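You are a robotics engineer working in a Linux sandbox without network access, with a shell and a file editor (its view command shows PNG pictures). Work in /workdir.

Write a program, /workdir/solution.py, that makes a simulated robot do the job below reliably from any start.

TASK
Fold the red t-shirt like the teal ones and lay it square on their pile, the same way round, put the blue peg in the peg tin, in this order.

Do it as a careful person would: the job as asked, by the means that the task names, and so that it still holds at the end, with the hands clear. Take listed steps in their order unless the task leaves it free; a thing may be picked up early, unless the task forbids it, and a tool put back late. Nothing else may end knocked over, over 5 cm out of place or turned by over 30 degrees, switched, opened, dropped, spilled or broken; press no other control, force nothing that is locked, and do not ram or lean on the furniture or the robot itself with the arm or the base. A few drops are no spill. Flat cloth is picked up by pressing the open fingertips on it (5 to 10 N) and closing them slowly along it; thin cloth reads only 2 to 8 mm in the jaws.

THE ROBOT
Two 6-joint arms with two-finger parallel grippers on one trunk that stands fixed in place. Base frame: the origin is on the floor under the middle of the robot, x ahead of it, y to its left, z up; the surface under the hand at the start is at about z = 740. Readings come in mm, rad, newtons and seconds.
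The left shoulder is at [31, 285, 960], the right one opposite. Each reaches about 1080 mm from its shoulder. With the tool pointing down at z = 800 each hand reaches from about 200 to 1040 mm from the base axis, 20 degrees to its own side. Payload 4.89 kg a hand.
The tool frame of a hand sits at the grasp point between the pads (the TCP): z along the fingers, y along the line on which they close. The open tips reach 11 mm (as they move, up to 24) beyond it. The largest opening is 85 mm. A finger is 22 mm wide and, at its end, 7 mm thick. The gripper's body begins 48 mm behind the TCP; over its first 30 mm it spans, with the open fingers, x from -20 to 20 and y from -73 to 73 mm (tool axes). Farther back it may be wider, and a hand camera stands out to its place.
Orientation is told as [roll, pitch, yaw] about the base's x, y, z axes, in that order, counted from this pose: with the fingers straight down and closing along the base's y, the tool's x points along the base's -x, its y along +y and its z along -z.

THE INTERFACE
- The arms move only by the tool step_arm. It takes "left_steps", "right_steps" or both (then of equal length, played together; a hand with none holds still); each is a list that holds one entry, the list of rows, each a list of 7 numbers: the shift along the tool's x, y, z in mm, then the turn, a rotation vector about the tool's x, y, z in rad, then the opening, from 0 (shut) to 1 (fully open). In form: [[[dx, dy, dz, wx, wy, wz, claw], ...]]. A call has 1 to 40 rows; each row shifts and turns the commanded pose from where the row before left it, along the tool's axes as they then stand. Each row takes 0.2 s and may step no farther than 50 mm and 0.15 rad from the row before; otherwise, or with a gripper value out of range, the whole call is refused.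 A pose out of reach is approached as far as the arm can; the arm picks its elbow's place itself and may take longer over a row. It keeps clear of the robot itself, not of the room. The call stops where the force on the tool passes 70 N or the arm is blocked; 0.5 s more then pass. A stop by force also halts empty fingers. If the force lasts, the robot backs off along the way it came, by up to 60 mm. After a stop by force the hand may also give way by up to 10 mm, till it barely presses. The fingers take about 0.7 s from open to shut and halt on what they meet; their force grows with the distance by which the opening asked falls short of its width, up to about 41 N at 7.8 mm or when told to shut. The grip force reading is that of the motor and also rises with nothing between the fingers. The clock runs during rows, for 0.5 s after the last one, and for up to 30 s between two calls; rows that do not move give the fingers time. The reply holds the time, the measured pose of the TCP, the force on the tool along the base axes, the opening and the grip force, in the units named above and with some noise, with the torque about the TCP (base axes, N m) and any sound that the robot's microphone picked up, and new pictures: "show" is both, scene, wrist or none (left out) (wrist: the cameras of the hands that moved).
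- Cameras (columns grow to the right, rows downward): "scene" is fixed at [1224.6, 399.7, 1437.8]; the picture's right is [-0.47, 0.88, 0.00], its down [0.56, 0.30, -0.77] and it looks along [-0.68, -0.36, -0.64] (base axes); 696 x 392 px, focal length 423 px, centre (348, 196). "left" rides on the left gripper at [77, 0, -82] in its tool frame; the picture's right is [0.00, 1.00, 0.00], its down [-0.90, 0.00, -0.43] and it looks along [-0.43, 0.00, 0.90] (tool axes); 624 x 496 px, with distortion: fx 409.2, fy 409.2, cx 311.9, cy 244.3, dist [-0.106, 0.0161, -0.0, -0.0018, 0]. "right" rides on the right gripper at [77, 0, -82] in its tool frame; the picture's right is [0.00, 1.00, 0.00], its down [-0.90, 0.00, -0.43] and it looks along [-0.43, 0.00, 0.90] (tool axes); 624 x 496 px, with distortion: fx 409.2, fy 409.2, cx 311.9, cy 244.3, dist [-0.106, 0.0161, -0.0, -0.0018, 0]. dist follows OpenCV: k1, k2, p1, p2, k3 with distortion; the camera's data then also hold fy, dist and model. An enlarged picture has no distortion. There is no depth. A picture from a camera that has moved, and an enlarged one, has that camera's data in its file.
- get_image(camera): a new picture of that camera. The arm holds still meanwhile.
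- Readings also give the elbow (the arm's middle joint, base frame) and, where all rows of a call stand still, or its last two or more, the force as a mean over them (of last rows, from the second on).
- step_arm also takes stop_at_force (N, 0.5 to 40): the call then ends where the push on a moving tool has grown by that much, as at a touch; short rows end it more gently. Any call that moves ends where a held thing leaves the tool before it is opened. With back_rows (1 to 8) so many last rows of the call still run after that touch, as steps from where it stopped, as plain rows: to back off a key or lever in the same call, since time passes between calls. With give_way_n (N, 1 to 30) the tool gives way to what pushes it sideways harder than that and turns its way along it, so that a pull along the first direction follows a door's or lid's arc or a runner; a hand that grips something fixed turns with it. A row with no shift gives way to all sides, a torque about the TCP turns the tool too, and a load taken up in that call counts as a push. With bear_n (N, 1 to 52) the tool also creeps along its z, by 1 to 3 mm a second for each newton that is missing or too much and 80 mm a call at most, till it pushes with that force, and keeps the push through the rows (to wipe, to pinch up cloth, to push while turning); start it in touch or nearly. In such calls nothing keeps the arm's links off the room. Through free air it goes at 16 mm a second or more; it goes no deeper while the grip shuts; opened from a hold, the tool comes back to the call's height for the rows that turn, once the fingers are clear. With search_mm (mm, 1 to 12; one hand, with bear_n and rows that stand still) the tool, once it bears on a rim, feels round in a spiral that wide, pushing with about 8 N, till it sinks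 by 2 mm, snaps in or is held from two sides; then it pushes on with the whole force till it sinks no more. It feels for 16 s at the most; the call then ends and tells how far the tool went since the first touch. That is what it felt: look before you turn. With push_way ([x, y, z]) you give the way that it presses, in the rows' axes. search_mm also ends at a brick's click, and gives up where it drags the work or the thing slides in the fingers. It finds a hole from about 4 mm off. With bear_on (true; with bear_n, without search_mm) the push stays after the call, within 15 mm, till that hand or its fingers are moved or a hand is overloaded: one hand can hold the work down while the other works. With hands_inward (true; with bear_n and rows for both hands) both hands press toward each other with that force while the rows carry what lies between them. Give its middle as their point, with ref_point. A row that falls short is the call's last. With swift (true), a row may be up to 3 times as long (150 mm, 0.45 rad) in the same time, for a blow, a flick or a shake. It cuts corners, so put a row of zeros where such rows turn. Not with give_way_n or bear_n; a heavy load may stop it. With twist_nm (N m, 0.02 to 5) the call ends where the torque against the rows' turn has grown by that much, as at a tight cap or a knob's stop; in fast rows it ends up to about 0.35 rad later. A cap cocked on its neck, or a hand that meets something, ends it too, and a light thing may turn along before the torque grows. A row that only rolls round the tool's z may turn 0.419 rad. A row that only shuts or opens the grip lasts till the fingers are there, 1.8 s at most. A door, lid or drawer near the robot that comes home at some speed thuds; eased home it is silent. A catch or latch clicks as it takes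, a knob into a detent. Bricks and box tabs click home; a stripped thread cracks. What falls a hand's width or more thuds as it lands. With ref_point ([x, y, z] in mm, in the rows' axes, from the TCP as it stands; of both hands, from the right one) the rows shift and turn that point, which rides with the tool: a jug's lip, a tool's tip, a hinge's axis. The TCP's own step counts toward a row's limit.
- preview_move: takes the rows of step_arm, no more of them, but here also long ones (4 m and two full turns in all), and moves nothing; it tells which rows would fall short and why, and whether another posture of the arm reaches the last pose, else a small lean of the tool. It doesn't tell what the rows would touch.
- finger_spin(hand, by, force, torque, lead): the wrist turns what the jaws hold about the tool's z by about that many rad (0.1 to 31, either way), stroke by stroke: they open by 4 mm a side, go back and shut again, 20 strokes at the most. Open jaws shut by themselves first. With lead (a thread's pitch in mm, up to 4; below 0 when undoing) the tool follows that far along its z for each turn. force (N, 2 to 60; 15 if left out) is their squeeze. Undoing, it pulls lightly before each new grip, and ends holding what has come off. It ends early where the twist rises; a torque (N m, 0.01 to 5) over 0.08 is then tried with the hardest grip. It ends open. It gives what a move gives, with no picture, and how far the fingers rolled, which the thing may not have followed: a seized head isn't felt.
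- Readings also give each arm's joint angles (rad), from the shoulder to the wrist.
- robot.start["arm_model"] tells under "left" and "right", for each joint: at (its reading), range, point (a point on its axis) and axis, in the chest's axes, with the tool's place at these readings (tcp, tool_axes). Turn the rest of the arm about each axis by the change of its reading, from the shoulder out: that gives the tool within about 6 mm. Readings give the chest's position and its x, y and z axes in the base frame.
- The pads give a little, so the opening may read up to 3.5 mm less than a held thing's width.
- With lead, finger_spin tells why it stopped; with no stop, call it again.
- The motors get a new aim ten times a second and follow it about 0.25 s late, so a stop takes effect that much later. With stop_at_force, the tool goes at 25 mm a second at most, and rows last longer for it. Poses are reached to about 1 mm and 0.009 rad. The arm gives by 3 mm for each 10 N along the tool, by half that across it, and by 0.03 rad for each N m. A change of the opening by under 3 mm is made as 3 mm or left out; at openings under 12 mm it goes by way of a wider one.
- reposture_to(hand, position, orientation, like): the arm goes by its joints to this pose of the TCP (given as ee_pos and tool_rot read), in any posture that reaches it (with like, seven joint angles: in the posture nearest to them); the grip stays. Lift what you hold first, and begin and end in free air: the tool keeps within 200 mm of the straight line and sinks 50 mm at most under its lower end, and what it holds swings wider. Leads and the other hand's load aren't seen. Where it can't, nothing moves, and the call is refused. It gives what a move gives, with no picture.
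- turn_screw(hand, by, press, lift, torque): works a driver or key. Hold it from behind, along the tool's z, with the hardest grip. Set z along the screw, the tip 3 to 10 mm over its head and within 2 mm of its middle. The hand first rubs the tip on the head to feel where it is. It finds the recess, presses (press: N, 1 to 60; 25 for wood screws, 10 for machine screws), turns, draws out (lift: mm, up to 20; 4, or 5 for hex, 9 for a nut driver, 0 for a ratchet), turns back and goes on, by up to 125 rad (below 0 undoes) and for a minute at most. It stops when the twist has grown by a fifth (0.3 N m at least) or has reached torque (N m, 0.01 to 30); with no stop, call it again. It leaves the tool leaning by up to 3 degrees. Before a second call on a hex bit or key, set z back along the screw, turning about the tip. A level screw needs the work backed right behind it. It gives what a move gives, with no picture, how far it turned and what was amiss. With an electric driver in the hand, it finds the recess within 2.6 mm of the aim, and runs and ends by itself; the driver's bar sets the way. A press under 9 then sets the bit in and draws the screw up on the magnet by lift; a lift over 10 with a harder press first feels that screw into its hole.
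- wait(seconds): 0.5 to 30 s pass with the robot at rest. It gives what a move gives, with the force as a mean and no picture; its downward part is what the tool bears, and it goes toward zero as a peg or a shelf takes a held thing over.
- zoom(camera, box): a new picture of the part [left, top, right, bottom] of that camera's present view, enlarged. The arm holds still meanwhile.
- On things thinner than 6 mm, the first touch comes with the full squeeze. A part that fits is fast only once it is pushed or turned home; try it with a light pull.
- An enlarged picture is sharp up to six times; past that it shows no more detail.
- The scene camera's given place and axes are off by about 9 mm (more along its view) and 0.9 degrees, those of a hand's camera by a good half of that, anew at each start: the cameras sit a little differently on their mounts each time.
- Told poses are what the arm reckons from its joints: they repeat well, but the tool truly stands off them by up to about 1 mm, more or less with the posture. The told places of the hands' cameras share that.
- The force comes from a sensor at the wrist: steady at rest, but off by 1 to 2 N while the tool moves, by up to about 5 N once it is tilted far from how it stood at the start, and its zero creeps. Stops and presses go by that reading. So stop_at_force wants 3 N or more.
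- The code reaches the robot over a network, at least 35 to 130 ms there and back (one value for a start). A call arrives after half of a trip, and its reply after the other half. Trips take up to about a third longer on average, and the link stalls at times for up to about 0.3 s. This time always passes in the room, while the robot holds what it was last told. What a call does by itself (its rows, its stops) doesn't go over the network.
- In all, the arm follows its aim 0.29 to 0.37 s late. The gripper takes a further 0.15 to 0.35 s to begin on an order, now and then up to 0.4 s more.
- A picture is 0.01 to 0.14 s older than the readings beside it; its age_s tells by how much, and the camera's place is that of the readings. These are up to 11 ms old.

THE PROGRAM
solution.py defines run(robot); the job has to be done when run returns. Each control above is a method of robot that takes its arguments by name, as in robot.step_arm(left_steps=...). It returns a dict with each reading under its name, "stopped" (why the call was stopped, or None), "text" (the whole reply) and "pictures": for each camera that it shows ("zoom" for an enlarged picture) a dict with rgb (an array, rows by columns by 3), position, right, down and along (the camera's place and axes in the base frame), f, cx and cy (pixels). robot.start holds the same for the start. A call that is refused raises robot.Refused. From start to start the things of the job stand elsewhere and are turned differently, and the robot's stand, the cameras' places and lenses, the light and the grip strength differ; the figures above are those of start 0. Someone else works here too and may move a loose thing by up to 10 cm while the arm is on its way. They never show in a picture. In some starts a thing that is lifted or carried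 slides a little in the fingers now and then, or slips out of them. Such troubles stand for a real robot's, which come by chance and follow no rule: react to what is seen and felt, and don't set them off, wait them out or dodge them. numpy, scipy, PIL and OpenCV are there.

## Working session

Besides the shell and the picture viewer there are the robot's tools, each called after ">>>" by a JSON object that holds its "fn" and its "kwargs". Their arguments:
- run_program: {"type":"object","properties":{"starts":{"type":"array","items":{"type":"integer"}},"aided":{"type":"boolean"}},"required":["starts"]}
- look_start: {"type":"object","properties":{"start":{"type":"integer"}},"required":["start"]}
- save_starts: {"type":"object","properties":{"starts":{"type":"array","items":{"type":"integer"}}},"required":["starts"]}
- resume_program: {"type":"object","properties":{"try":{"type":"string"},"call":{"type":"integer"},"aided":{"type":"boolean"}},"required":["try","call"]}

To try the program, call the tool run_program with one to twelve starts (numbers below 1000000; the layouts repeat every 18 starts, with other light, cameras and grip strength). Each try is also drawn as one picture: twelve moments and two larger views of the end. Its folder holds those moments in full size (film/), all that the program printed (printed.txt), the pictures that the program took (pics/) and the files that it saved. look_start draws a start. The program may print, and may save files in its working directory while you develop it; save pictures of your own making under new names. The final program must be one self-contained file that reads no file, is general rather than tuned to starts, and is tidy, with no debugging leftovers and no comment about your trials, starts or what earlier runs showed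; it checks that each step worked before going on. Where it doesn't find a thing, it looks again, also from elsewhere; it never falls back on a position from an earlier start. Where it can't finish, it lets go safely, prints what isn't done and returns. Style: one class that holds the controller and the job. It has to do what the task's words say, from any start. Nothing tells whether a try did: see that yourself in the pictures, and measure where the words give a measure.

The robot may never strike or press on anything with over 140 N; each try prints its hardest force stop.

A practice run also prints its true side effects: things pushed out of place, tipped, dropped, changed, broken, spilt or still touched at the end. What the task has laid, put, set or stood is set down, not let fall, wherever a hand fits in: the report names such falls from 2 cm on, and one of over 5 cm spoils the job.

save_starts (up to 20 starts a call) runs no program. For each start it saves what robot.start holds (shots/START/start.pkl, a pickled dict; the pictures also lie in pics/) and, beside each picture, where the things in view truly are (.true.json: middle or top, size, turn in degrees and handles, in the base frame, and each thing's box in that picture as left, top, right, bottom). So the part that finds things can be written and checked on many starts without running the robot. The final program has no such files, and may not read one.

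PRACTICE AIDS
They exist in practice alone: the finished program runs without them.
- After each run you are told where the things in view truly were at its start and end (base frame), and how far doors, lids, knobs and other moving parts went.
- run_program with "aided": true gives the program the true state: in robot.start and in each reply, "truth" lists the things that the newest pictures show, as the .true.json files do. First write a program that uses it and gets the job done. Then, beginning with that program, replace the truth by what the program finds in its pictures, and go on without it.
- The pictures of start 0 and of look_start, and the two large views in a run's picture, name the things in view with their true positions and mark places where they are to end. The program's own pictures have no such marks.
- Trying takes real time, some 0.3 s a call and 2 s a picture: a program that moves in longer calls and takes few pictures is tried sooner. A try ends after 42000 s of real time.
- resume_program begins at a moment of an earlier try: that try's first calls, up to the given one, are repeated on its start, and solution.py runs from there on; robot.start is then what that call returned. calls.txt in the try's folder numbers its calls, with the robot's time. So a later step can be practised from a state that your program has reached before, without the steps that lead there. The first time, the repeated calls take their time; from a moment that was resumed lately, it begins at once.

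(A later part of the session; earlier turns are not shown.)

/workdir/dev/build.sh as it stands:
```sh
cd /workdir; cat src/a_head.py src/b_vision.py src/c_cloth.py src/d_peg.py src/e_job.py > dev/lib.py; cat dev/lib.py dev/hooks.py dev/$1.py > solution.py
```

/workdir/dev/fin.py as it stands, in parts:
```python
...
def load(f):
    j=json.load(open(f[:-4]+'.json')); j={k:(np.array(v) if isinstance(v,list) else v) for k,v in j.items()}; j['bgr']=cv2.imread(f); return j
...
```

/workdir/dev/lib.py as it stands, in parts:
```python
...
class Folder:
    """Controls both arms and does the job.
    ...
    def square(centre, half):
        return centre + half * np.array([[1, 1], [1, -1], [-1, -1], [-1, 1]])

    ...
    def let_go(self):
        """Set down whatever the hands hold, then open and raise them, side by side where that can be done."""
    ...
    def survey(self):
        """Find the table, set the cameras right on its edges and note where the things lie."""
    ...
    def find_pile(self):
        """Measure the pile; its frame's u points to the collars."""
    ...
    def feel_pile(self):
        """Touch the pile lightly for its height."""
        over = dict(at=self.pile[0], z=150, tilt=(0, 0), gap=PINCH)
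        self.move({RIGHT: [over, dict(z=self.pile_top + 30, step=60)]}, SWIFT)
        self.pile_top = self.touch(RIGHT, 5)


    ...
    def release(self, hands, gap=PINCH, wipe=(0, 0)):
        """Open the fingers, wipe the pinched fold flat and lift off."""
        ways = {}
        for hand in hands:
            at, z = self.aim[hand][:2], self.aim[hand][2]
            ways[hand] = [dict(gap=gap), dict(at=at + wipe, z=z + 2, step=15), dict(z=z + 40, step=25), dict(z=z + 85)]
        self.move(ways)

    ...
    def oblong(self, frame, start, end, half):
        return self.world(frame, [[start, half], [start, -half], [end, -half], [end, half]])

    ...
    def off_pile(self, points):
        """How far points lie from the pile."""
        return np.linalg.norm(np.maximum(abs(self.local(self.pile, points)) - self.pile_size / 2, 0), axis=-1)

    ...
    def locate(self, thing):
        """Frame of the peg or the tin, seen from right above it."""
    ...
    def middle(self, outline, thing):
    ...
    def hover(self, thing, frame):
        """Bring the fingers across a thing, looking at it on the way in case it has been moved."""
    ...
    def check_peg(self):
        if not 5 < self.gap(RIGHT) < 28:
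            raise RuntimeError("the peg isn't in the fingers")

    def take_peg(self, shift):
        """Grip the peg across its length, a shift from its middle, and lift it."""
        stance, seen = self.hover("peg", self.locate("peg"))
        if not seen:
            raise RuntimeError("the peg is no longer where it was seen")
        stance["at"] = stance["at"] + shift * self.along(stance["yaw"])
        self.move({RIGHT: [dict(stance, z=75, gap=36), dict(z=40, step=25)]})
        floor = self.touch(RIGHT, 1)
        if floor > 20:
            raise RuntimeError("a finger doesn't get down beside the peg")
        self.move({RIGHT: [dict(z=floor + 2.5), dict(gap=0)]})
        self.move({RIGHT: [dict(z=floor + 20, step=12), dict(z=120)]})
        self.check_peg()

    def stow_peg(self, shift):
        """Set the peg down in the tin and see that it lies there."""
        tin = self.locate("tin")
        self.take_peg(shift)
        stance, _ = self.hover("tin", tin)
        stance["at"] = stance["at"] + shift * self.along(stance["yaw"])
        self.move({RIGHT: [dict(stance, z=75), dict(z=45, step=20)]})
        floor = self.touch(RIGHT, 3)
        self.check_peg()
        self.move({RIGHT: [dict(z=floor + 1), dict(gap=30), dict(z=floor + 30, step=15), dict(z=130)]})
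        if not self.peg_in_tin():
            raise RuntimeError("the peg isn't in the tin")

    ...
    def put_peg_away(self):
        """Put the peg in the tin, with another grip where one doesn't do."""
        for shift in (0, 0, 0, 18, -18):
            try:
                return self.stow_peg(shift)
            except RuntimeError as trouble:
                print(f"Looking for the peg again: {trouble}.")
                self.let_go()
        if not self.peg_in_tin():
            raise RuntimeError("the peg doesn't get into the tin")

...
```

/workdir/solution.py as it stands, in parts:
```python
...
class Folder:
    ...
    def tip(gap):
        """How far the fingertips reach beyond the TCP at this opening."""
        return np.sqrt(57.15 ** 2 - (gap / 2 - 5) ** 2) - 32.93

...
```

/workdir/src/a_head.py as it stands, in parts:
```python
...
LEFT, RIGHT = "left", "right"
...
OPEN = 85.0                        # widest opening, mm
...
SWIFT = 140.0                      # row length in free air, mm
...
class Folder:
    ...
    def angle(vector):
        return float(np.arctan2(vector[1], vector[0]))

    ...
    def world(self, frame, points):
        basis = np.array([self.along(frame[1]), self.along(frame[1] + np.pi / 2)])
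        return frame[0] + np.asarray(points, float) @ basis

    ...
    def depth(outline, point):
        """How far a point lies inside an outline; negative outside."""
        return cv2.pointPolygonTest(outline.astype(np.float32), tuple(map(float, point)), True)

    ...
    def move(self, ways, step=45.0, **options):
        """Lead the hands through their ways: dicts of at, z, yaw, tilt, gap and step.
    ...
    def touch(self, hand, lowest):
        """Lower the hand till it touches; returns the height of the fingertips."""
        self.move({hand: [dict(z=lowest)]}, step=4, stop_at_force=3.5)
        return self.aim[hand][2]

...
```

View /workdir/v/chk.png

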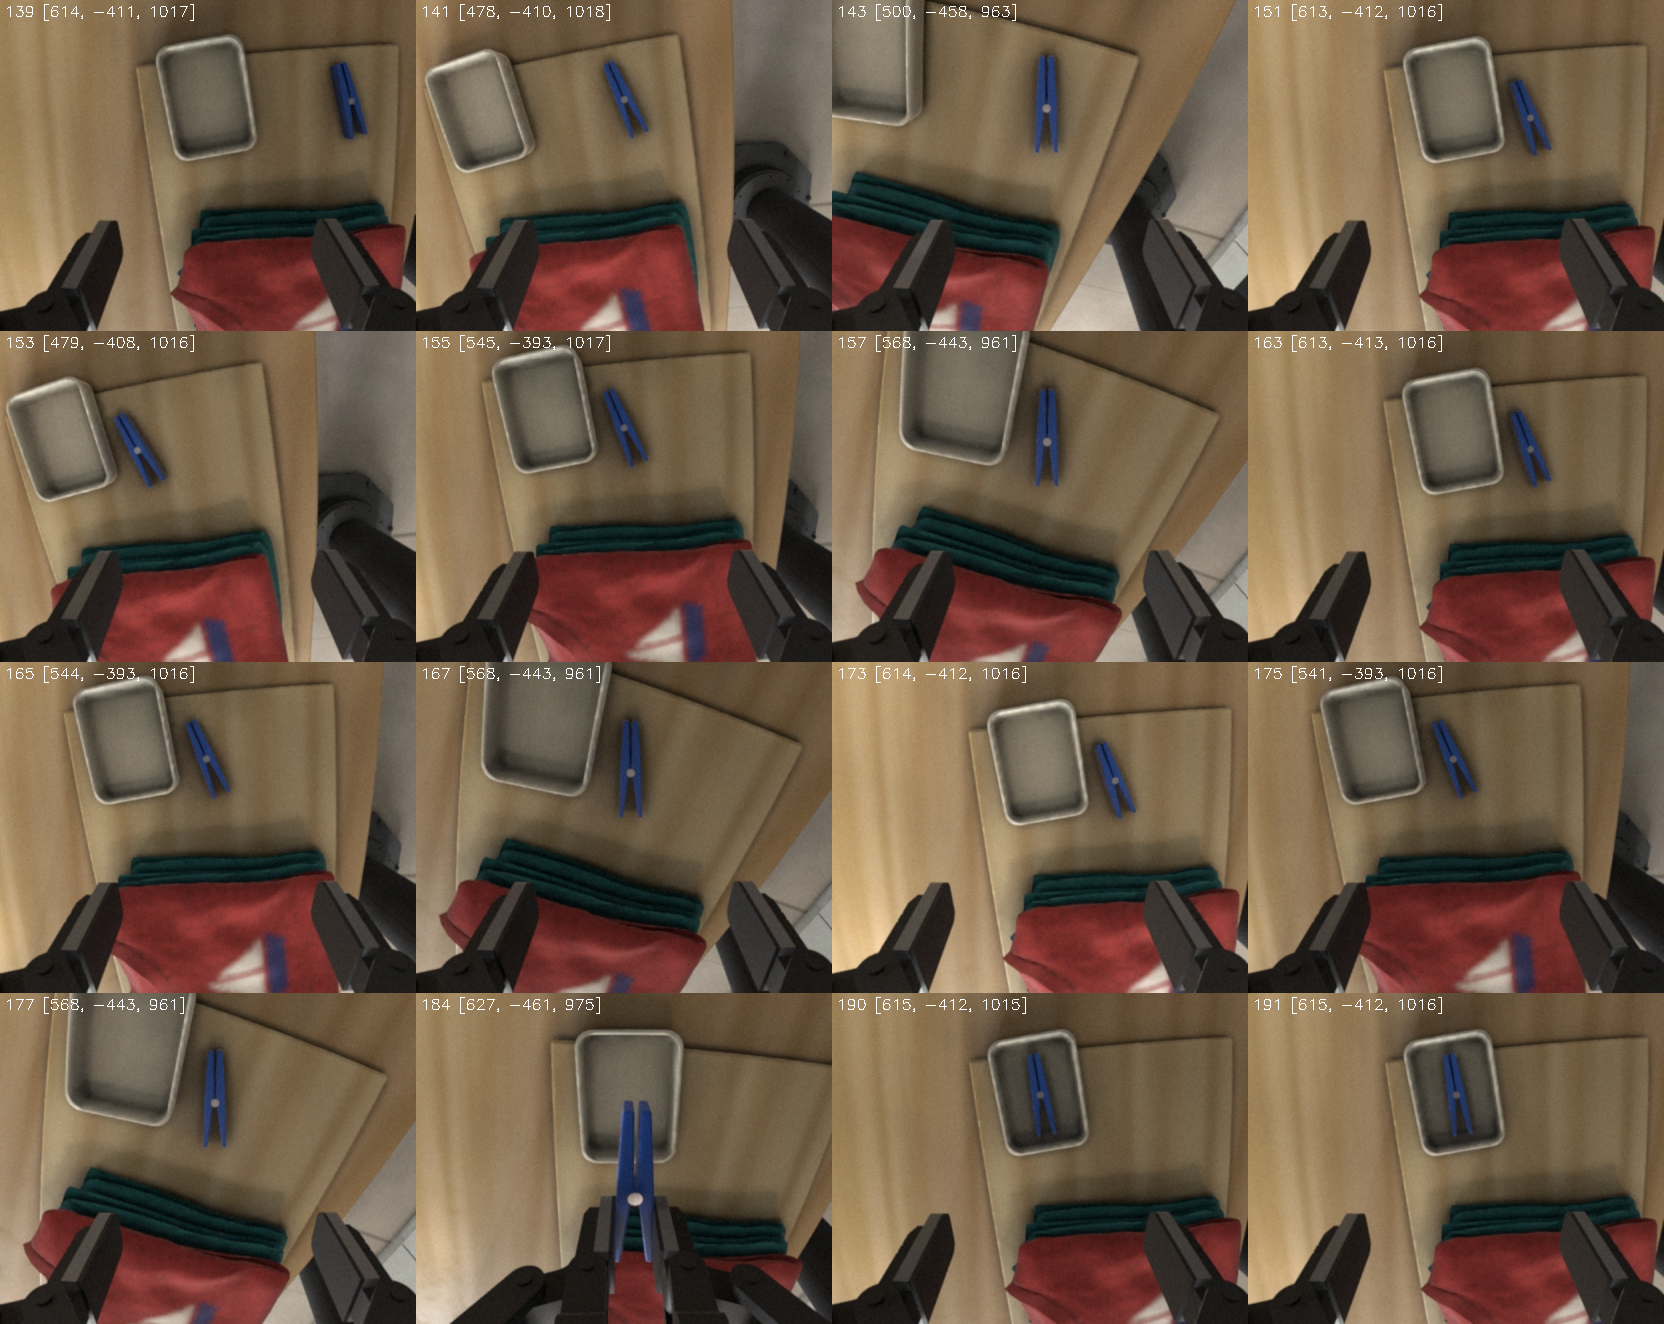

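```bash
cd /workdir; cp -r src src_bak019
python - <<'E'
p='src/d_peg.py'; s=open(p).read()
old=s[s.index("    def take_peg(self, shift):"):s.index("        stance, _ = self.hover(\"tin\", tin)")]
new='''    def room(self, frame, shift, gap):
        """How much room the tin's rim and the pile leave to fingers that stand open across a frame's u."""
        tin = self.seen["tin"]
        points = self.world(frame, [(shift + u, side * (gap / 2 + 9)) for u in (-11, 0, 11) for side in (1, -1)])
        within = np.sign(self.depth(tin, frame[0]))
        return min(self.off_pile(points).min() - 20, *(within * self.depth(tin, point) for point in points))

    def lift_peg(self, stance, gap, height):
        """Lower the open fingers till they touch beside the peg, shut them and raise it."""
        self.move({RIGHT: [dict(stance, z=75, gap=gap), dict(z=40, step=25)]})
        floor = self.touch(RIGHT, 1)
        if floor > 20:
            raise RuntimeError("a finger doesn't get down beside the peg")
        self.move({RIGHT: [dict(z=floor + 2.5), dict(gap=0)]})
        self.move({RIGHT: [dict(z=floor + 20, step=12), dict(z=height)]})

    def draw_clear(self, frame):
        """Take the peg by its ends and set it down aside, away from what it lies against."""
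        aside = max((self.world((0, frame[1]), (0, side)) for side in (1, -1)),
                    key=lambda way: self.room((frame[0] + 30 * way, frame[1]), 0, 36))
        stance = self.stance(RIGHT, frame[0] + 5 * aside, frame[1], self.angle(-aside))
        self.move({RIGHT: [stance]}, SWIFT)
        self.lift_peg(stance, OPEN, 35)
        self.move({RIGHT: [dict(at=stance["at"] + 30 * aside)]}, 15)
        self.touch(RIGHT, 1)
        self.release([RIGHT], OPEN)

    def take_peg(self, margin):
        """Grip the peg across its length where the fingers have room; returns the grip's shift from its middle."""
        for _ in range(3):
            stance, seen = self.hover("peg", self.locate("peg"))
            if not seen:
                raise RuntimeError("the peg is no longer where it was seen")
            frame = stance["at"], stance["yaw"]
            for gap, shift in itertools.product((36, 27), (0, 10, -10, 18, -18)):
                if self.room(frame, shift, gap) > margin:
                    self.lift_peg(dict(stance, at=self.world(frame, (shift, 0))), gap, 120)
                    self.check_peg()
                    return shift
            self.draw_clear(frame)
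        raise RuntimeError("the fingers have no room beside the peg")

    def stow_peg(self, margin):
        """Set the peg down in the tin and see that it lies there."""
        tin = self.locate("tin")
        shift = self.take_peg(margin)
'''
s=s.replace(old,new); open(p,'w').write(s)
p='src/e_job.py'; s=open(p).read()
s=s.replace('''"""Put the peg in the tin, with another grip where one doesn't do."""
        for shift in (0, 0, 0, 18, -18):
            try:
                return self.stow_peg(shift)''','''"""Put the peg in the tin, leaving the fingers more room where a grip doesn't do."""
        for margin in (3, 3, 8, 8, 14, 14):
            try:
                return self.stow_peg(margin)''')
open(p,'w').write(s)
E
diff -r src_bak019 src | head -120; cat dev/build.sh; ls dev
cat src/a_head.py src/b_vision.py src/c_cloth.py src/d_peg.py src/e_job.py > dev/lib.py
python - <<'E'
import sys,json,glob,numpy as np
sys.path.insert(0,'/workdir/dev')
import lib,fin
F=lib.Folder; f=F.__new__(F)
for k in range(18):
    T={}
    for g in glob.glob(f'/workdir/shots/{k}/**/*.true.json',recursive=True):
        t=json.load(open(g)); t=t if isinstance(t,list) else t.get('things',t)
        for x in t: T[x['name']]=x
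    if k==0: print({n:{a:x.get(a) for a in ('centre','size','yaw')} for n,x in T.items() if 'peg' in n or 'tin' in n})
    if 'blue peg' not in T: print(k,'no peg in view'); continue
    peg=T['blue peg']; tin=T.get('peg tin') or T['linen tin']; P=fin.PILE[k]
    c=np.array(tin.get('centre',tin.get('top'))[:2]); 
    f.pile=(np.array(P[:2],float),np.radians(P[2]+90)); f.pile_size=np.array([229,189.])
    f.seen={'tin':f.oblong((c,np.radians(tin['yaw'])),-52,52,39)}
    print(k,round(f.room((np.array(peg['centre'][:2]),np.radians(peg['yaw'])),0,36)),end='; ')
E
```

```text
diff -r src_bak019/d_peg.py src/d_peg.py
50,56c50,59
<     def take_peg(self, shift):
<         """Grip the peg across its length, a shift from its middle, and lift it."""
<         stance, seen = self.hover("peg", self.locate("peg"))
<         if not seen:
<             raise RuntimeError("the peg is no longer where it was seen")
<         stance["at"] = stance["at"] + shift * self.along(stance["yaw"])
<         self.move({RIGHT: [dict(stance, z=75, gap=36), dict(z=40, step=25)]})
---
>     def room(self, frame, shift, gap):
>         """How much room the tin's rim and the pile leave to fingers that stand open across a frame's u."""
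>         tin = self.seen["tin"]
>         points = self.world(frame, [(shift + u, side * (gap / 2 + 9)) for u in (-11, 0, 11) for side in (1, -1)])
>         within = np.sign(self.depth(tin, frame[0]))
>         return min(self.off_pile(points).min() - 20, *(within * self.depth(tin, point) for point in points))
> 
>     def lift_peg(self, stance, gap, height):
>         """Lower the open fingers till they touch beside the peg, shut them and raise it."""
>         self.move({RIGHT: [dict(stance, z=75, gap=gap), dict(z=40, step=25)]})
61,62c64,90
<         self.move({RIGHT: [dict(z=floor + 20, step=12), dict(z=120)]})
<         self.check_peg()
---
>         self.move({RIGHT: [dict(z=floor + 20, step=12), dict(z=height)]})
> 
>     def draw_clear(self, frame):
>         """Take the peg by its ends and set it down aside, away from what it lies against."""
>         aside = max((self.world((0, frame[1]), (0, side)) for side in (1, -1)),
>                     key=lambda way: self.room((frame[0] + 30 * way, frame[1]), 0, 36))
>         stance = self.stance(RIGHT, frame[0] + 5 * aside, frame[1], self.angle(-aside))
>         self.move({RIGHT: [stance]}, SWIFT)
>         self.lift_peg(stance, OPEN, 35)
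>         self.move({RIGHT: [dict(at=stance["at"] + 30 * aside)]}, 15)
>         self.touch(RIGHT, 1)
>         self.release([RIGHT], OPEN)
> 
>     def take_peg(self, margin):
>         """Grip the peg across its length where the fingers have room; returns the grip's shift from its middle."""
>         for _ in range(3):
>             stance, seen = self.hover("peg", self.locate("peg"))
>             if not seen:
>                 raise RuntimeError("the peg is no longer where it was seen")
>             frame = stance["at"], stance["yaw"]
>             for gap, shift in itertools.product((36, 27), (0, 10, -10, 18, -18)):
>                 if self.room(frame, shift, gap) > margin:
>                     self.lift_peg(dict(stance, at=self.world(frame, (shift, 0))), gap, 120)
>                     self.check_peg()
>                     return shift
>             self.draw_clear(frame)
>         raise RuntimeError("the fingers have no room beside the peg")
64c92
<     def stow_peg(self, shift):
---
>     def stow_peg(self, margin):
67c95
<         self.take_peg(shift)
---
>         shift = self.take_peg(margin)
diff -r src_bak019/e_job.py src/e_job.py
41,42c41,42
<         """Put the peg in the tin, with another grip where one doesn't do."""
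<         for shift in (0, 0, 0, 18, -18):
---
>         """Put the peg in the tin, leaving the fingers more room where a grip doesn't do."""
>         for margin in (3, 3, 8, 8, 14, 14):
44c44
<                 return self.stow_peg(shift)
---
>                 return self.stow_peg(margin)
cd /workdir; cat src/a_head.py src/b_vision.py src/c_cloth.py src/d_peg.py src/e_job.py > dev/lib.py; cat dev/lib.py dev/hooks.py dev/$1.py > solution.py
base.py
build.sh
contact.py
dry.py
e1.py
e2.py
e3.py
fake.py
fin.py
final.sh
grid.py
grid2.py
hooks.py
lib.py
off.py
replay.py
same.py
sc.py
seq.py
sheet.py
sol008.py
state.py
states.py
swingroom.py
t1.py
t2.py
t3.py
t4.py
t5.py
t6.py
t7.py
t8.py
t9.py
trk.py
vis.py
{'blue peg': {'centre': [483.0, -414.0, 758.0], 'size': [72.0, 18.0, 16.0], 'yaw': 110.0}, 'linen tin': {'centre': None, 'size': [94.0, 69.0], 'yaw': 100.0}, 'peg tin': {'centre': [617.0, -414.0, 764.0], 'size': [100.0, 75.0, 28.0], 'yaw': 100.0}}
0 64; 1 40; 2 31; 3 35; 4 54; 5 57; 6 77; 7 37; 8 52; 9 13; 10 92; 11 25; 12 85; 13 26; 14 43; 15 49; 16 34; 17 51; 
```

```bash
cd /workdir; python - <<'E'
import sys; sys.path.insert(0,'dev'); import fin
open('dev/t10.py','w').write('''

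PILES = %r
CASES = {0: ("long", 3, 0), 1: ("long", 12, 10), 2: ("long", 7, 0), 3: ("short", 4, 0), 4: ("long", 17, 0), 5: ("long", 3, 25),
         6: ("pile", 12, 0), 7: ("pile", 28, 0), 8: ("short", 10, 15), 9: ("long", 10, -12), 10: ("pile", 42, 0), 12: ("long", 5, 50)}


def run(robot):
    f = Folder(robot)
    f.survey(); f.find_pile(); f.feel_pile(); f.find_pile()
    k = min(PILES, key=lambda k: np.linalg.norm(np.array(PILES[k]) - f.pile[0]))
    kind, gap, turn = CASES[k]
    tin = f.locate("tin"); peg = f.locate("peg")
    turn = np.radians(turn); out = gap + 9 * np.cos(turn) + 36 * abs(np.sin(turn))
    if kind == "pile":
        spots = [f.world(f.pile, (u, -f.pile_size[1] / 2 - out)) for u in (-70, -35, 0, 35, 70)]
        target = max(spots, key=lambda p: np.linalg.norm(p - tin[0])), f.pile[1] + turn
    else:
        spots = [f.world(tin, (0, s * (37.5 + out)) if kind == "long" else (s * (50 + out), 0)) for s in (1, -1)]
        target = max(spots, key=lambda p: min(f.off_pile(p), 70) - p[0] / 100), tin[1] + turn + (kind == "short") * np.pi / 2
    print("case", k, kind, gap, round(np.degrees(turn)), "target", target[0].round())
    away = f.angle(f.pile[0] - target[0])
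    stance = f.stance(RIGHT, peg[0], peg[1], away)
    f.move({RIGHT: [dict(stance, z=140)]}, SWIFT)
    f.lift_peg(stance, OPEN, 110)
    print("ends grip", f.gap(RIGHT))
    stance = f.stance(RIGHT, target[0], target[1], away)
    f.move({RIGHT: [dict(stance, z=110), dict(z=45, step=20)]})
    print("set down at", round(f.touch(RIGHT, 1), 1))
    f.release([RIGHT], OPEN)
    f.seen["peg"] = f.square(target[0], 20)
    for name in ("lift_peg", "draw_clear"):
        def spy(*a, name=name, fn=getattr(f, name)):
            print(name, a[1:], "room", round(f.room(a[0], 0, 36), 1) if name == "draw_clear" else "")
            fn(*a)
            print("   gap", f.gap(RIGHT), "force", f.reading["right_force"])
        setattr(f, name, spy)
    try:
        f.put_peg_away(); print("done")
    except RuntimeError as e:
        print("FAILED", e)
    f.let_go()
''' % {k:[round(v[0]),round(v[1])] for k,v in fin.PILE.items() if k in (0,1,2,3,4,5,6,7,8,9,10,12)})
E
cat dev/lib.py dev/t10.py > solution.py; python -c "import solution" && echo ok
```

```text
ok
```

>>> {"fn": "run_program", "kwargs": {"starts": [0,1,2,3,4,5,6,7,8,9,10,12], "aided": true}}

```text
start 0: the program ran to its end; ended at 84 s after 67 calls; force stops 0; side effects: none; picture: runs/021_start0/film.png
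truly, at the start (base frame, mm): red t-shirt middle [842.0, 307.0, 778.0], its own corners (two of the hem, then the upper outer ends) [[819.0, 238.0, 741.0], [829.0, 311.0, 741.0], [948.0, 328.0, 741.0], [746.0, 287.0, 741.0]], the middle of its top edge [876.0, 380.0, 747.0], 19% lying open; blue peg middle [483.0, -414.0, 758.0], turned 110.0 degrees; linen tin top [617.0, -414.0, 754.0], turned 100.0 degrees; peg tin middle [617.0, -414.0, 764.0], turned 100.0 degrees; folded teal t-shirt middle [533.0, -210.0, 781.0], turned -83.0 degrees; linen board middle [539.0, -280.0, 745.0], turned -84.0 degrees; folded teal t-shirt middle [535.0, -214.0, 760.0], turned -86.0 degrees
truly, at the end (base frame, mm): red t-shirt middle [842.0, 307.0, 778.0], its own corners (two of the hem, then the upper outer ends) [[819.0, 238.0, 741.0], [829.0, 311.0, 741.0], [948.0, 328.0, 741.0], [746.0, 287.0, 741.0]], the middle of its top edge [876.0, 380.0, 747.0], 19% lying open; blue peg middle [616.0, -414.0, 762.0], turned 101.0 degrees; linen tin top [617.0, -414.0, 754.0], turned 100.0 degrees; peg tin middle [617.0, -414.0, 764.0], turned 100.0 degrees; linen board middle [539.0, -280.0, 745.0], turned -84.0 degrees; folded teal t-shirt middle [533.0, -210.0, 781.0], turned -83.0 degrees; folded teal t-shirt middle [535.0, -214.0, 760.0], turned -86.0 degrees
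case 0 long 3 0 target [ 568. -422.]
ends grip 72.0
set down at 11.6
draw_clear () room -17.7
lift_peg (85.0, 35) room 
   gap 72.0 force [0.1, 0.3, -0.2]
   gap 84.8 force [-0.1, 0.0, -0.4]
lift_peg (36, 120) room 
   gap 16.0 force [-0.5, 0.0, -0.5]
done

start 1: the program ran to its end; ended at 72 s after 57 calls; force stops 0; side effects: none; picture: runs/021_start1/film.png
truly, at the start (base frame, mm): red t-shirt middle [843.0, 62.0, 778.0], its own corners (two of the hem, then the upper outer ends) [[847.0, -11.0, 741.0], [830.0, 62.0, 741.0], [936.0, 119.0, 741.0], [761.0, 10.0, 741.0]], the middle of its top edge [850.0, 142.0, 747.0], 19% lying open; blue peg middle [524.0, -719.0, 748.0], turned -11.0 degrees; linen tin top [645.0, -687.0, 754.0], turned 40.0 degrees
truly, at the end (base frame, mm): red t-shirt middle [843.0, 62.0, 778.0], its own corners (two of the hem, then the upper outer ends) [[847.0, -11.0, 741.0], [830.0, 62.0, 741.0], [936.0, 119.0, 741.0], [761.0, 10.0, 741.0]], the middle of its top edge [850.0, 142.0, 747.0], 19% lying open; blue peg middle [645.0, -687.0, 762.0], turned -139.0 degrees; linen tin top [645.0, -687.0, 754.0], turned 40.0 degrees; peg tin middle [645.0, -687.0, 764.0], turned 40.0 degrees; linen board middle [627.0, -531.0, 745.0], turned -94.0 degrees; folded teal t-shirt middle [633.0, -461.0, 781.0], turned -92.0 degrees; folded teal t-shirt middle [631.0, -472.0, 760.0], turned -95.0 degrees
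case 1 long 12 10 target [ 603. -638.]
ends grip 72.0
set down at 15.2
lift_peg (27, 120) room 
   gap 15.9 force [0.3, -0.5, 0.0]
done

start 2: the program ran to its end; ended at 92 s after 67 calls; force stops 0; side effects: none; picture: runs/021_start2/film.png
truly, at the start (base frame, mm): red t-shirt middle [810.0, 512.0, 778.0], its own corners (two of the hem, then the upper outer ends) [[809.0, 439.0, 741.0], [796.0, 512.0, 741.0], [904.0, 565.0, 741.0], [725.0, 464.0, 741.0]], the middle of its top edge [820.0, 592.0, 747.0], 18% lying open; blue peg middle [429.0, -199.0, 758.0], turned -175.0 degrees; linen tin top [543.0, -253.0, 754.0], turned -18.0 degrees; folded teal t-shirt middle [562.0, -36.0, 781.0], turned -95.0 degrees; folded teal t-shirt middle [560.0, -49.0, 760.0], turned -97.0 degrees; linen board middle [554.0, -106.0, 745.0], turned -96.0 degrees; peg tin middle [543.0, -253.0, 764.0], turned -18.0 degrees
truly, at the end (base frame, mm): red t-shirt middle [810.0, 512.0, 778.0], its own corners (two of the hem, then the upper outer ends) [[809.0, 439.0, 741.0], [796.0, 512.0, 741.0], [904.0, 565.0, 741.0], [725.0, 464.0, 741.0]], the middle of its top edge [820.0, 592.0, 747.0], 18% lying open; blue peg middle [540.0, -255.0, 762.0], turned 162.0 degrees; linen tin top [543.0, -253.0, 754.0], turned -18.0 degrees; peg tin middle [543.0, -253.0, 764.0], turned -18.0 degrees; linen board middle [554.0, -106.0, 745.0], turned -96.0 degrees; folded teal t-shirt middle [562.0, -36.0, 781.0], turned -95.0 degrees; folded teal t-shirt middle [560.0, -49.0, 760.0], turned -97.0 degrees
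case 2 long 7 0 target [ 527. -304.]
ends grip 72.0
set down at 4.4
draw_clear () room -12.8
lift_peg (85.0, 35) room 
   gap 72.0 force [0.0, -0.4, 0.1]
   gap 84.8 force [-0.3, -0.3, 0.1]
lift_peg (36, 120) room 
   gap 16.0 force [0.7, 0.3, 0.5]
done

start 3: the program ran to its end; ended at 68 s after 55 calls; force stops 0; side effects: none; picture: runs/021_start3/film.png
truly, at the start (base frame, mm): red t-shirt middle [844.0, 446.0, 778.0], its own corners (two of the hem, then the upper outer ends) [[822.0, 377.0, 741.0], [831.0, 450.0, 741.0], [950.0, 468.0, 741.0], [748.0, 426.0, 741.0]], the middle of its top edge [878.0, 519.0, 747.0], 19% lying open; blue peg middle [525.0, -219.0, 758.0], turned 145.0 degrees; linen tin top [667.0, -249.0, 754.0], turned -98.0 degrees; folded teal t-shirt middle [614.0, -49.0, 781.0], turned -96.0 degrees; folded teal t-shirt middle [612.0, -62.0, 760.0], turned -99.0 degrees; linen board middle [604.0, -118.0, 745.0], turned -98.0 degrees; peg tin middle [667.0, -249.0, 764.0], turned -98.0 degrees
truly, at the end (base frame, mm): red t-shirt middle [844.0, 446.0, 778.0], its own corners (two of the hem, then the upper outer ends) [[822.0, 377.0, 741.0], [831.0, 450.0, 741.0], [950.0, 468.0, 741.0], [748.0, 426.0, 741.0]], the middle of its top edge [878.0, 519.0, 747.0], 19% lying open; blue peg middle [669.0, -249.0, 762.0], turned 82.0 degrees; linen tin top [667.0, -249.0, 754.0], turned -98.0 degrees; peg tin middle [667.0, -249.0, 764.0], turned -98.0 degrees; linen board middle [604.0, -118.0, 745.0], turned -98.0 degrees; folded teal t-shirt middle [614.0, -49.0, 781.0], turned -96.0 degrees; folded teal t-shirt middle [612.0, -62.0, 760.0], turned -99.0 degrees
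case 3 short 4 0 target [ 660. -312.]
ends grip 72.0
set down at 12.2
lift_peg (27, 120) room 
   gap 16.0 force [0.0, 0.6, 0.1]
done

start 4: the program ran to its end; ended at 73 s after 55 calls; force stops 0; side effects: none; picture: runs/021_start4/film.png
truly, at the start (base frame, mm): red t-shirt middle [716.0, 388.0, 778.0], its own corners (two of the hem, then the upper outer ends) [[732.0, 316.0, 741.0], [703.0, 384.0, 741.0], [798.0, 459.0, 741.0], [644.0, 322.0, 741.0]], the middle of its top edge [710.0, 467.0, 747.0], 18% lying open; blue peg middle [452.0, -405.0, 748.0], turned -141.0 degrees; linen tin top [344.0, -330.0, 754.0], turned 32.0 degrees; folded teal t-shirt middle [452.0, -105.0, 781.0], turned -86.0 degrees; linen board middle [454.0, -175.0, 745.0], turned -88.0 degrees; folded teal t-shirt middle [454.0, -112.0, 760.0], turned -89.0 degrees; peg tin middle [344.0, -330.0, 764.0], turned 32.0 degrees
truly, at the end (base frame, mm): red t-shirt middle [716.0, 388.0, 778.0], its own corners (two of the hem, then the upper outer ends) [[732.0, 316.0, 741.0], [703.0, 384.0, 741.0], [798.0, 459.0, 741.0], [644.0, 322.0, 741.0]], the middle of its top edge [710.0, 467.0, 747.0], 18% lying open; blue peg middle [342.0, -330.0, 762.0], turned -149.0 degrees; linen tin top [343.0, -330.0, 754.0], turned 32.0 degrees; peg tin middle [343.0, -330.0, 764.0], turned 32.0 degrees; linen board middle [454.0, -175.0, 745.0], turned -88.0 degrees; folded teal t-shirt middle [452.0, -105.0, 781.0], turned -86.0 degrees; folded teal t-shirt middle [454.0, -112.0, 760.0], turned -89.0 degrees
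case 4 long 17 0 target [ 310. -275.]
ends grip 72.0
set down at 7.9
lift_peg (27, 120) room 
   gap 15.4 force [0.4, 0.2, 0.0]
done

start 5: the program ran to its end; ended at 69 s after 55 calls; force stops 0; side effects: none; picture: runs/021_start5/film.png
truly, at the start (base frame, mm): red t-shirt middle [706.0, 485.0, 778.0], its own corners (two of the hem, then the upper outer ends) [[688.0, 414.0, 741.0], [693.0, 488.0, 741.0], [810.0, 513.0, 741.0], [612.0, 459.0, 741.0]], the middle of its top edge [735.0, 560.0, 747.0], 18% lying open; blue peg middle [427.0, -268.0, 758.0], turned 51.0 degrees; linen tin top [578.0, -292.0, 754.0], turned -8.0 degrees; folded teal t-shirt middle [522.0, -65.0, 781.0], turned -87.0 degrees; folded teal t-shirt middle [522.0, -72.0, 760.0], turned -90.0 degrees; linen board middle [522.0, -135.0, 745.0], turned -89.0 degrees; peg tin middle [578.0, -292.0, 764.0], turned -8.0 degrees
truly, at the end (base frame, mm): red t-shirt middle [706.0, 485.0, 778.0], its own corners (two of the hem, then the upper outer ends) [[688.0, 414.0, 741.0], [693.0, 488.0, 741.0], [810.0, 513.0, 741.0], [612.0, 459.0, 741.0]], the middle of its top edge [735.0, 560.0, 747.0], 18% lying open; blue peg middle [580.0, -291.0, 762.0], turned -5.0 degrees; linen tin top [579.0, -290.0, 754.0], turned -6.0 degrees; peg tin middle [579.0, -290.0, 764.0], turned -6.0 degrees; linen board middle [522.0, -135.0, 745.0], turned -89.0 degrees; folded teal t-shirt middle [522.0, -65.0, 781.0], turned -87.0 degrees; folded teal t-shirt middle [522.0, -72.0, 760.0], turned -90.0 degrees
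case 5 long 3 25 target [ 571. -358.]
ends grip 72.2
set down at 2.7
lift_peg (36, 120) room 
   gap 14.8 force [0.0, 0.2, -0.7]
done

start 6: the program ran to its end; ended at 88 s after 69 calls; force stops 0; side effects: none; picture: runs/021_start6/film.png
truly, at the start (base frame, mm): red t-shirt middle [651.0, 518.0, 778.0], its own corners (two of the hem, then the upper outer ends) [[669.0, 446.0, 741.0], [639.0, 514.0, 741.0], [731.0, 591.0, 741.0], [580.0, 450.0, 741.0]], the middle of its top edge [642.0, 597.0, 747.0], 18% lying open; blue peg middle [451.0, -310.0, 748.0], turned 177.0 degrees; linen tin top [543.0, -167.0, 754.0], turned -92.0 degrees; folded teal t-shirt middle [470.0, 27.0, 781.0], turned -90.0 degrees; peg tin middle [543.0, -167.0, 764.0], turned -92.0 degrees; folded teal t-shirt middle [468.0, 18.0, 760.0], turned -93.0 degrees; linen board middle [467.0, -43.0, 745.0], turned -92.0 degrees
truly, at the end (base frame, mm): red t-shirt middle [651.0, 518.0, 778.0], its own corners (two of the hem, then the upper outer ends) [[669.0, 446.0, 741.0], [639.0, 514.0, 741.0], [731.0, 591.0, 741.0], [580.0, 450.0, 741.0]], the middle of its top edge [642.0, 597.0, 747.0], 18% lying open; blue peg middle [545.0, -167.0, 762.0], turned -92.0 degrees; linen tin top [543.0, -167.0, 754.0], turned -92.0 degrees; peg tin middle [543.0, -167.0, 764.0], turned -92.0 degrees; linen board middle [467.0, -43.0, 745.0], turned -92.0 degrees; folded teal t-shirt middle [470.0, 27.0, 781.0], turned -90.0 degrees; folded teal t-shirt middle [468.0, 18.0, 760.0], turned -93.0 degrees
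case 6 pile 12 0 target [399. -88.]
ends grip 72.0
set down at 5.5
draw_clear () room -20.0
lift_peg (85.0, 35) room 
   gap 72.0 force [0.6, 0.0, -0.2]
   gap 85.1 force [0.1, 0.1, 0.1]
lift_peg (27, 120) room 
   gap 16.1 force [0.4, -0.4, 0.3]
done

start 7: the program ran to its end; ended at 87 s after 67 calls; force stops 0; side effects: none; picture: runs/021_start7/film.png
truly, at the start (base frame, mm): red t-shirt middle [743.0, 320.0, 778.0], its own corners (two of the hem, then the upper outer ends) [[757.0, 248.0, 741.0], [730.0, 317.0, 741.0], [826.0, 389.0, 741.0], [669.0, 256.0, 741.0]], the middle of its top edge [738.0, 399.0, 747.0], 19% lying open; blue peg middle [372.0, -373.0, 758.0], turned -101.0 degrees; linen tin top [462.0, -441.0, 753.0], turned -103.0 degrees; peg tin middle [462.0, -443.0, 763.0], turned -103.0 degrees; folded teal t-shirt middle [428.0, -181.0, 781.0], turned -91.0 degrees; linen board middle [425.0, -251.0, 745.0], turned -92.0 degrees; folded teal t-shirt middle [427.0, -191.0, 760.0], turned -93.0 degrees
truly, at the end (base frame, mm): red t-shirt middle [743.0, 320.0, 778.0], its own corners (two of the hem, then the upper outer ends) [[757.0, 248.0, 741.0], [730.0, 317.0, 741.0], [826.0, 389.0, 741.0], [669.0, 256.0, 741.0]], the middle of its top edge [738.0, 399.0, 747.0], 19% lying open; blue peg middle [464.0, -442.0, 761.0], turned 77.0 degrees; linen tin top [462.0, -441.0, 753.0], turned -103.0 degrees; peg tin middle [462.0, -443.0, 763.0], turned -103.0 degrees; linen board middle [425.0, -251.0, 745.0], turned -92.0 degrees; folded teal t-shirt middle [428.0, -181.0, 781.0], turned -91.0 degrees; folded teal t-shirt middle [427.0, -191.0, 760.0], turned -93.0 degrees
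case 7 pile 28 0 target [ 356. -310.]
ends grip 72.0
set down at 9.0
draw_clear () room -9.4
lift_peg (85.0, 35) room 
   gap 72.0 force [-0.1, 0.5, -0.4]
   gap 85.0 force [-0.6, 1.0, -0.3]
lift_peg (36, 120) room 
   gap 15.8 force [-0.3, 0.3, -0.6]
done

start 8: the program crashed; ended at 36 s after 32 calls; force stops 1, the hardest at 72 N; side effects: none; picture: runs/021_start8/film.png
truly, at the start (base frame, mm): red t-shirt middle [767.0, 304.0, 778.0], its own corners (two of the hem, then the upper outer ends) [[777.0, 231.0, 741.0], [754.0, 302.0, 741.0], [855.0, 367.0, 741.0], [689.0, 245.0, 741.0]], the middle of its top edge [768.0, 384.0, 747.0], 19% lying open; blue peg middle [411.0, -429.0, 757.0], turned 109.0 degrees; linen tin top [548.0, -386.0, 754.0], turned -25.0 degrees; peg tin middle [548.0, -386.0, 764.0], turned -25.0 degrees; folded teal t-shirt middle [464.0, -168.0, 781.0], turned -85.0 degrees; linen board middle [468.0, -238.0, 745.0], turned -86.0 degrees; folded teal t-shirt middle [466.0, -174.0, 760.0], turned -87.0 degrees
truly, at the end (base frame, mm): red t-shirt middle [767.0, 304.0, 778.0], its own corners (two of the hem, then the upper outer ends) [[777.0, 231.0, 741.0], [754.0, 302.0, 741.0], [855.0, 367.0, 741.0], [689.0, 245.0, 741.0]], the middle of its top edge [768.0, 384.0, 747.0], 19% lying open; blue peg middle [419.0, -466.0, 748.0], turned 106.0 degrees; linen tin top [548.0, -386.0, 754.0], turned -25.0 degrees; peg tin middle [548.0, -386.0, 764.0], turned -25.0 degrees; linen board middle [468.0, -238.0, 745.0], turned -86.0 degrees; folded teal t-shirt middle [466.0, -174.0, 760.0], turned -87.0 degrees; folded teal t-shirt middle [464.0, -168.0, 781.0], turned -85.0 degrees
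case 8 short 10 15 target [ 478. -354.]
Traceback (most recent call last):
  File "solution.py", line 1244, in run
    f.lift_peg(stance, OPEN, 110)
    ~~~~~~~~~~^^^^^^^^^^^^^^^^^^^
  File "solution.py", line 1118, in lift_peg
    self.move({RIGHT: [dict(z=floor + 2.5), dict(gap=0)]})
    ~~~~~~~~~^^^^^^^^^^^^^^^^^^^^^^^^^^^^^^^^^^^^^^^^^^^^^
  File "solution.py", line 242, in move
    if self.play(parts, options):
       ~~~~~~~~~^^^^^^^^^^^^^^^^
  File "solution.py", line 267, in play
    raise RuntimeError(stop or "an arm fell short of its aim")
RuntimeError: stopped in row 2 (right hand): the force on the tool passed its limit at 72 N (the readings are from after the stop); the commanded pose is now the measured one

start 9: the program ran to its end; ended at 90 s after 67 calls; force stops 0; side effects: none; picture: runs/021_start9/film.png
truly, at the start (base frame, mm): red t-shirt middle [776.0, 338.0, 778.0], its own corners (two of the hem, then the upper outer ends) [[755.0, 268.0, 741.0], [763.0, 342.0, 741.0], [881.0, 362.0, 741.0], [681.0, 316.0, 741.0]], the middle of its top edge [808.0, 412.0, 747.0], 19% lying open; blue peg middle [406.0, -308.0, 758.0], turned 151.0 degrees; linen tin top [571.0, -403.0, 754.0], turned 179.0 degrees; folded teal t-shirt middle [522.0, -155.0, 781.0], turned -92.0 degrees; folded teal t-shirt middle [520.0, -166.0, 760.0], turned -95.0 degrees; linen board middle [517.0, -225.0, 745.0], turned -93.0 degrees; peg tin middle [571.0, -403.0, 764.0], turned 179.0 degrees
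truly, at the end (base frame, mm): red t-shirt middle [776.0, 338.0, 778.0], its own corners (two of the hem, then the upper outer ends) [[755.0, 268.0, 741.0], [763.0, 342.0, 741.0], [881.0, 362.0, 741.0], [681.0, 316.0, 741.0]], the middle of its top edge [808.0, 412.0, 747.0], 19% lying open; blue peg middle [571.0, -405.0, 762.0], turned 179.0 degrees; linen tin top [571.0, -403.0, 754.0], turned 179.0 degrees; peg tin middle [571.0, -403.0, 764.0], turned 179.0 degrees; linen board middle [517.0, -225.0, 745.0], turned -93.0 degrees; folded teal t-shirt middle [522.0, -155.0, 781.0], turned -92.0 degrees; folded teal t-shirt middle [520.0, -166.0, 760.0], turned -95.0 degrees
case 9 long 10 -12 target [ 569. -466.]
ends grip 72.0
set down at 1.0
draw_clear () room -5.7
lift_peg (85.0, 35) room 
   gap 72.0 force [-0.3, -0.1, -0.9]
   gap 85.2 force [-0.2, -0.6, -0.8]
lift_peg (36, 120) room 
   gap 16.0 force [-0.3, 0.4, -0.9]
done

start 10: the program crashed; ended at 41 s after 33 calls; force stops 0; side effects: none; picture: runs/021_start10/film.png
truly, at the start (base frame, mm): red t-shirt middle [779.0, 367.0, 778.0], its own corners (two of the hem, then the upper outer ends) [[787.0, 295.0, 741.0], [766.0, 366.0, 741.0], [868.0, 429.0, 741.0], [700.0, 311.0, 741.0]], the middle of its top edge [782.0, 448.0, 747.0], 18% lying open; blue peg middle [460.0, -380.0, 748.0], turned 177.0 degrees; linen tin top [608.0, -333.0, 754.0], turned -98.0 degrees; folded teal t-shirt middle [557.0, -132.0, 781.0], turned -97.0 degrees; folded teal t-shirt middle [554.0, -146.0, 760.0], turned -99.0 degrees; peg tin middle [608.0, -333.0, 764.0], turned -98.0 degrees; linen board middle [546.0, -201.0, 745.0], turned -98.0 degrees
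truly, at the end (base frame, mm): red t-shirt middle [779.0, 367.0, 778.0], its own corners (two of the hem, then the upper outer ends) [[787.0, 295.0, 741.0], [766.0, 366.0, 741.0], [868.0, 429.0, 741.0], [700.0, 311.0, 741.0]], the middle of its top edge [782.0, 448.0, 747.0], 18% lying open; blue peg middle [472.0, -381.0, 748.0], turned 177.0 degrees; linen tin top [608.0, -333.0, 754.0], turned -98.0 degrees; peg tin middle [608.0, -333.0, 764.0], turned -98.0 degrees; linen board middle [546.0, -201.0, 745.0], turned -98.0 degrees; folded teal t-shirt middle [554.0, -146.0, 760.0], turned -99.0 degrees; folded teal t-shirt middle [557.0, -132.0, 781.0], turned -97.0 degrees
case 10 pile 42 0 target [ 469. -269.]
Traceback (most recent call last):
  File "solution.py", line 1244, in run
    f.lift_peg(stance, OPEN, 110)
    ~~~~~~~~~~^^^^^^^^^^^^^^^^^^^
  File "solution.py", line 1119, in lift_peg
    self.move({RIGHT: [dict(z=floor + 20, step=12), dict(z=height)]})
    ~~~~~~~~~^^^^^^^^^^^^^^^^^^^^^^^^^^^^^^^^^^^^^^^^^^^^^^^^^^^^^^^^
  File "solution.py", line 242, in move
    if self.play(parts, options):
       ~~~~~~~~~^^^^^^^^^^^^^^^^
  File "solution.py", line 267, in play
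    raise RuntimeError(stop or "an arm fell short of its aim")
RuntimeError: stopped in row 3 (right hand): the held thing left the tool; the commanded pose is now the measured one

start 12: the program ran to its end; ended at 69 s after 55 calls; force stops 0; side effects: none; picture: runs/021_start12/film.png
truly, at the start (base frame, mm): red t-shirt middle [752.0, 435.0, 778.0], its own corners (two of the hem, then the upper outer ends) [[765.0, 362.0, 741.0], [739.0, 432.0, 741.0], [836.0, 503.0, 741.0], [677.0, 372.0, 741.0]], the middle of its top edge [748.0, 514.0, 747.0], 19% lying open; blue peg middle [378.0, -349.0, 758.0], turned 104.0 degrees; linen tin top [534.0, -312.0, 754.0], turned -94.0 degrees; folded teal t-shirt middle [468.0, -115.0, 781.0], turned -92.0 degrees; folded teal t-shirt middle [466.0, -126.0, 760.0], turned -95.0 degrees; linen board middle [462.0, -185.0, 745.0], turned -94.0 degrees; peg tin middle [534.0, -312.0, 764.0], turned -94.0 degrees
truly, at the end (base frame, mm): red t-shirt middle [752.0, 435.0, 778.0], its own corners (two of the hem, then the upper outer ends) [[765.0, 362.0, 741.0], [739.0, 432.0, 741.0], [836.0, 503.0, 741.0], [677.0, 372.0, 741.0]], the middle of its top edge [748.0, 514.0, 747.0], 19% lying open; blue peg middle [537.0, -315.0, 762.0], turned 86.0 degrees; linen tin top [537.0, -315.0, 754.0], turned -94.0 degrees; peg tin middle [537.0, -315.0, 764.0], turned -94.0 degrees; linen board middle [462.0, -185.0, 745.0], turned -94.0 degrees; folded teal t-shirt middle [468.0, -115.0, 781.0], turned -92.0 degrees; folded teal t-shirt middle [466.0, -126.0, 760.0], turned -95.0 degrees
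case 12 long 5 50 target [ 459. -307.]
ends grip 71.9
set down at 29.2
lift_peg (36, 120) room 
   gap 15.9 force [0.1, -0.2, -0.9]
done
```

```bash
cd /workdir; cp solution_019.py solution.py; for d in runs/021*; do echo "== $d"; cat $d/printed.txt; done
```

```text
== runs/021_start0
case 0 long 3 0 target [ 568. -422.]
ends grip 72.0
set down at 11.6
draw_clear () room -17.7
lift_peg (85.0, 35) room 
   gap 72.0 force [0.1, 0.3, -0.2]
   gap 84.8 force [-0.1, 0.0, -0.4]
lift_peg (36, 120) room 
   gap 16.0 force [-0.5, 0.0, -0.5]
done
== runs/021_start1
case 1 long 12 10 target [ 603. -638.]
ends grip 72.0
set down at 15.2
lift_peg (27, 120) room 
   gap 15.9 force [0.3, -0.5, 0.0]
done
== runs/021_start10
case 10 pile 42 0 target [ 469. -269.]
Traceback (most recent call last):
  File "solution.py", line 1244, in run
    f.lift_peg(stance, OPEN, 110)
    ~~~~~~~~~~^^^^^^^^^^^^^^^^^^^
  File "solution.py", line 1119, in lift_peg
    self.move({RIGHT: [dict(z=floor + 20, step=12), dict(z=height)]})
    ~~~~~~~~~^^^^^^^^^^^^^^^^^^^^^^^^^^^^^^^^^^^^^^^^^^^^^^^^^^^^^^^^
  File "solution.py", line 242, in move
    if self.play(parts, options):
       ~~~~~~~~~^^^^^^^^^^^^^^^^
  File "solution.py", line 267, in play
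    raise RuntimeError(stop or "an arm fell short of its aim")
RuntimeError: stopped in row 3 (right hand): the held thing left the tool; the commanded pose is now the measured one
== runs/021_start12
case 12 long 5 50 target [ 459. -307.]
ends grip 71.9
set down at 29.2
lift_peg (36, 120) room 
   gap 15.9 force [0.1, -0.2, -0.9]
done
== runs/021_start2
case 2 long 7 0 target [ 527. -304.]
ends grip 72.0
set down at 4.4
draw_clear () room -12.8
lift_peg (85.0, 35) room 
   gap 72.0 force [0.0, -0.4, 0.1]
   gap 84.8 force [-0.3, -0.3, 0.1]
lift_peg (36, 120) room 
   gap 16.0 force [0.7, 0.3, 0.5]
done
== runs/021_start3
case 3 short 4 0 target [ 660. -312.]
ends grip 72.0
set down at 12.2
lift_peg (27, 120) room 
   gap 16.0 force [0.0, 0.6, 0.1]
done
== runs/021_start4
case 4 long 17 0 target [ 310. -275.]
ends grip 72.0
set down at 7.9
lift_peg (27, 120) room 
   gap 15.4 force [0.4, 0.2, 0.0]
done
== runs/021_start5
case 5 long 3 25 target [ 571. -358.]
ends grip 72.2
set down at 2.7
lift_peg (36, 120) room 
   gap 14.8 force [0.0, 0.2, -0.7]
done
== runs/021_start6
case 6 pile 12 0 target [399. -88.]
ends grip 72.0
set down at 5.5
draw_clear () room -20.0
lift_peg (85.0, 35) room 
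   gap 72.0 force [0.6, 0.0, -0.2]
   gap 85.1 force [0.1, 0.1, 0.1]
lift_peg (27, 120) room 
   gap 16.1 force [0.4, -0.4, 0.3]
done
== runs/021_start7
case 7 pile 28 0 target [ 356. -310.]
ends grip 72.0
set down at 9.0
draw_clear () room -9.4
lift_peg (85.0, 35) room 
   gap 72.0 force [-0.1, 0.5, -0.4]
   gap 85.0 force [-0.6, 1.0, -0.3]
lift_peg (36, 120) room 
   gap 15.8 force [-0.3, 0.3, -0.6]
done
== runs/021_start8
case 8 short 10 15 target [ 478. -354.]
Traceback (most recent call last):
  File "solution.py", line 1244, in run
    f.lift_peg(stance, OPEN, 110)
    ~~~~~~~~~~^^^^^^^^^^^^^^^^^^^
  File "solution.py", line 1118, in lift_peg
    self.move({RIGHT: [dict(z=floor + 2.5), dict(gap=0)]})
    ~~~~~~~~~^^^^^^^^^^^^^^^^^^^^^^^^^^^^^^^^^^^^^^^^^^^^^
  File "solution.py", line 242, in move
    if self.play(parts, options):
       ~~~~~~~~~^^^^^^^^^^^^^^^^
  File "solution.py", line 267, in play
    raise RuntimeError(stop or "an arm fell short of its aim")
RuntimeError: stopped in row 2 (right hand): the force on the tool passed its limit at 72 N (the readings are from after the stop); the commanded pose is now the measured one
== runs/021_start9
case 9 long 10 -12 target [ 569. -466.]
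ends grip 72.0
set down at 1.0
draw_clear () room -5.7
lift_peg (85.0, 35) room 
   gap 72.0 force [-0.3, -0.1, -0.9]
   gap 85.2 force [-0.2, -0.6, -0.8]
lift_peg (36, 120) room 
   gap 16.0 force [-0.3, 0.4, -0.9]
done
```

```bash
cd /workdir; cmp solution.py solution_019.py && echo "solution.py is the validated 019"; tail -6 runs/021_start8/calls.txt; ls runs/021_start8/pics | grep png | tail -3; python - <<'E'
import sys,glob,cv2,numpy as np
sys.path.insert(0,'dev'); import lib
print('tip reach', {g:round(float(lib.Folder.tip(g)),1) for g in (85,72,36,16,0)})
rows=[]
for k in (8,10):
    p=cv2.imread(sorted(glob.glob(f'runs/021_start{k}/pics/*_right.png'))[-1]); f=cv2.imread(f'runs/021_start{k}/film.png')
    end=f[600:1000]; rows.append(np.hstack([cv2.resize(p,(503,400)),end]))
cv2.imwrite('v/chk.png',np.vstack(rows))
E
```

```text
solution.py is the validated 019
27 28.3 s step_arm
28 28.4 s get_image
29 29.3 s step_arm
30 31.7 s step_arm
31 34.2 s step_arm
32 35.9 s step_arm
028_right.png
030_right.png
032_right.png
tip reach {85: 10.2, 72: 15.1, 36: 22.7, 16: 24.1, 0: 24.0}
```

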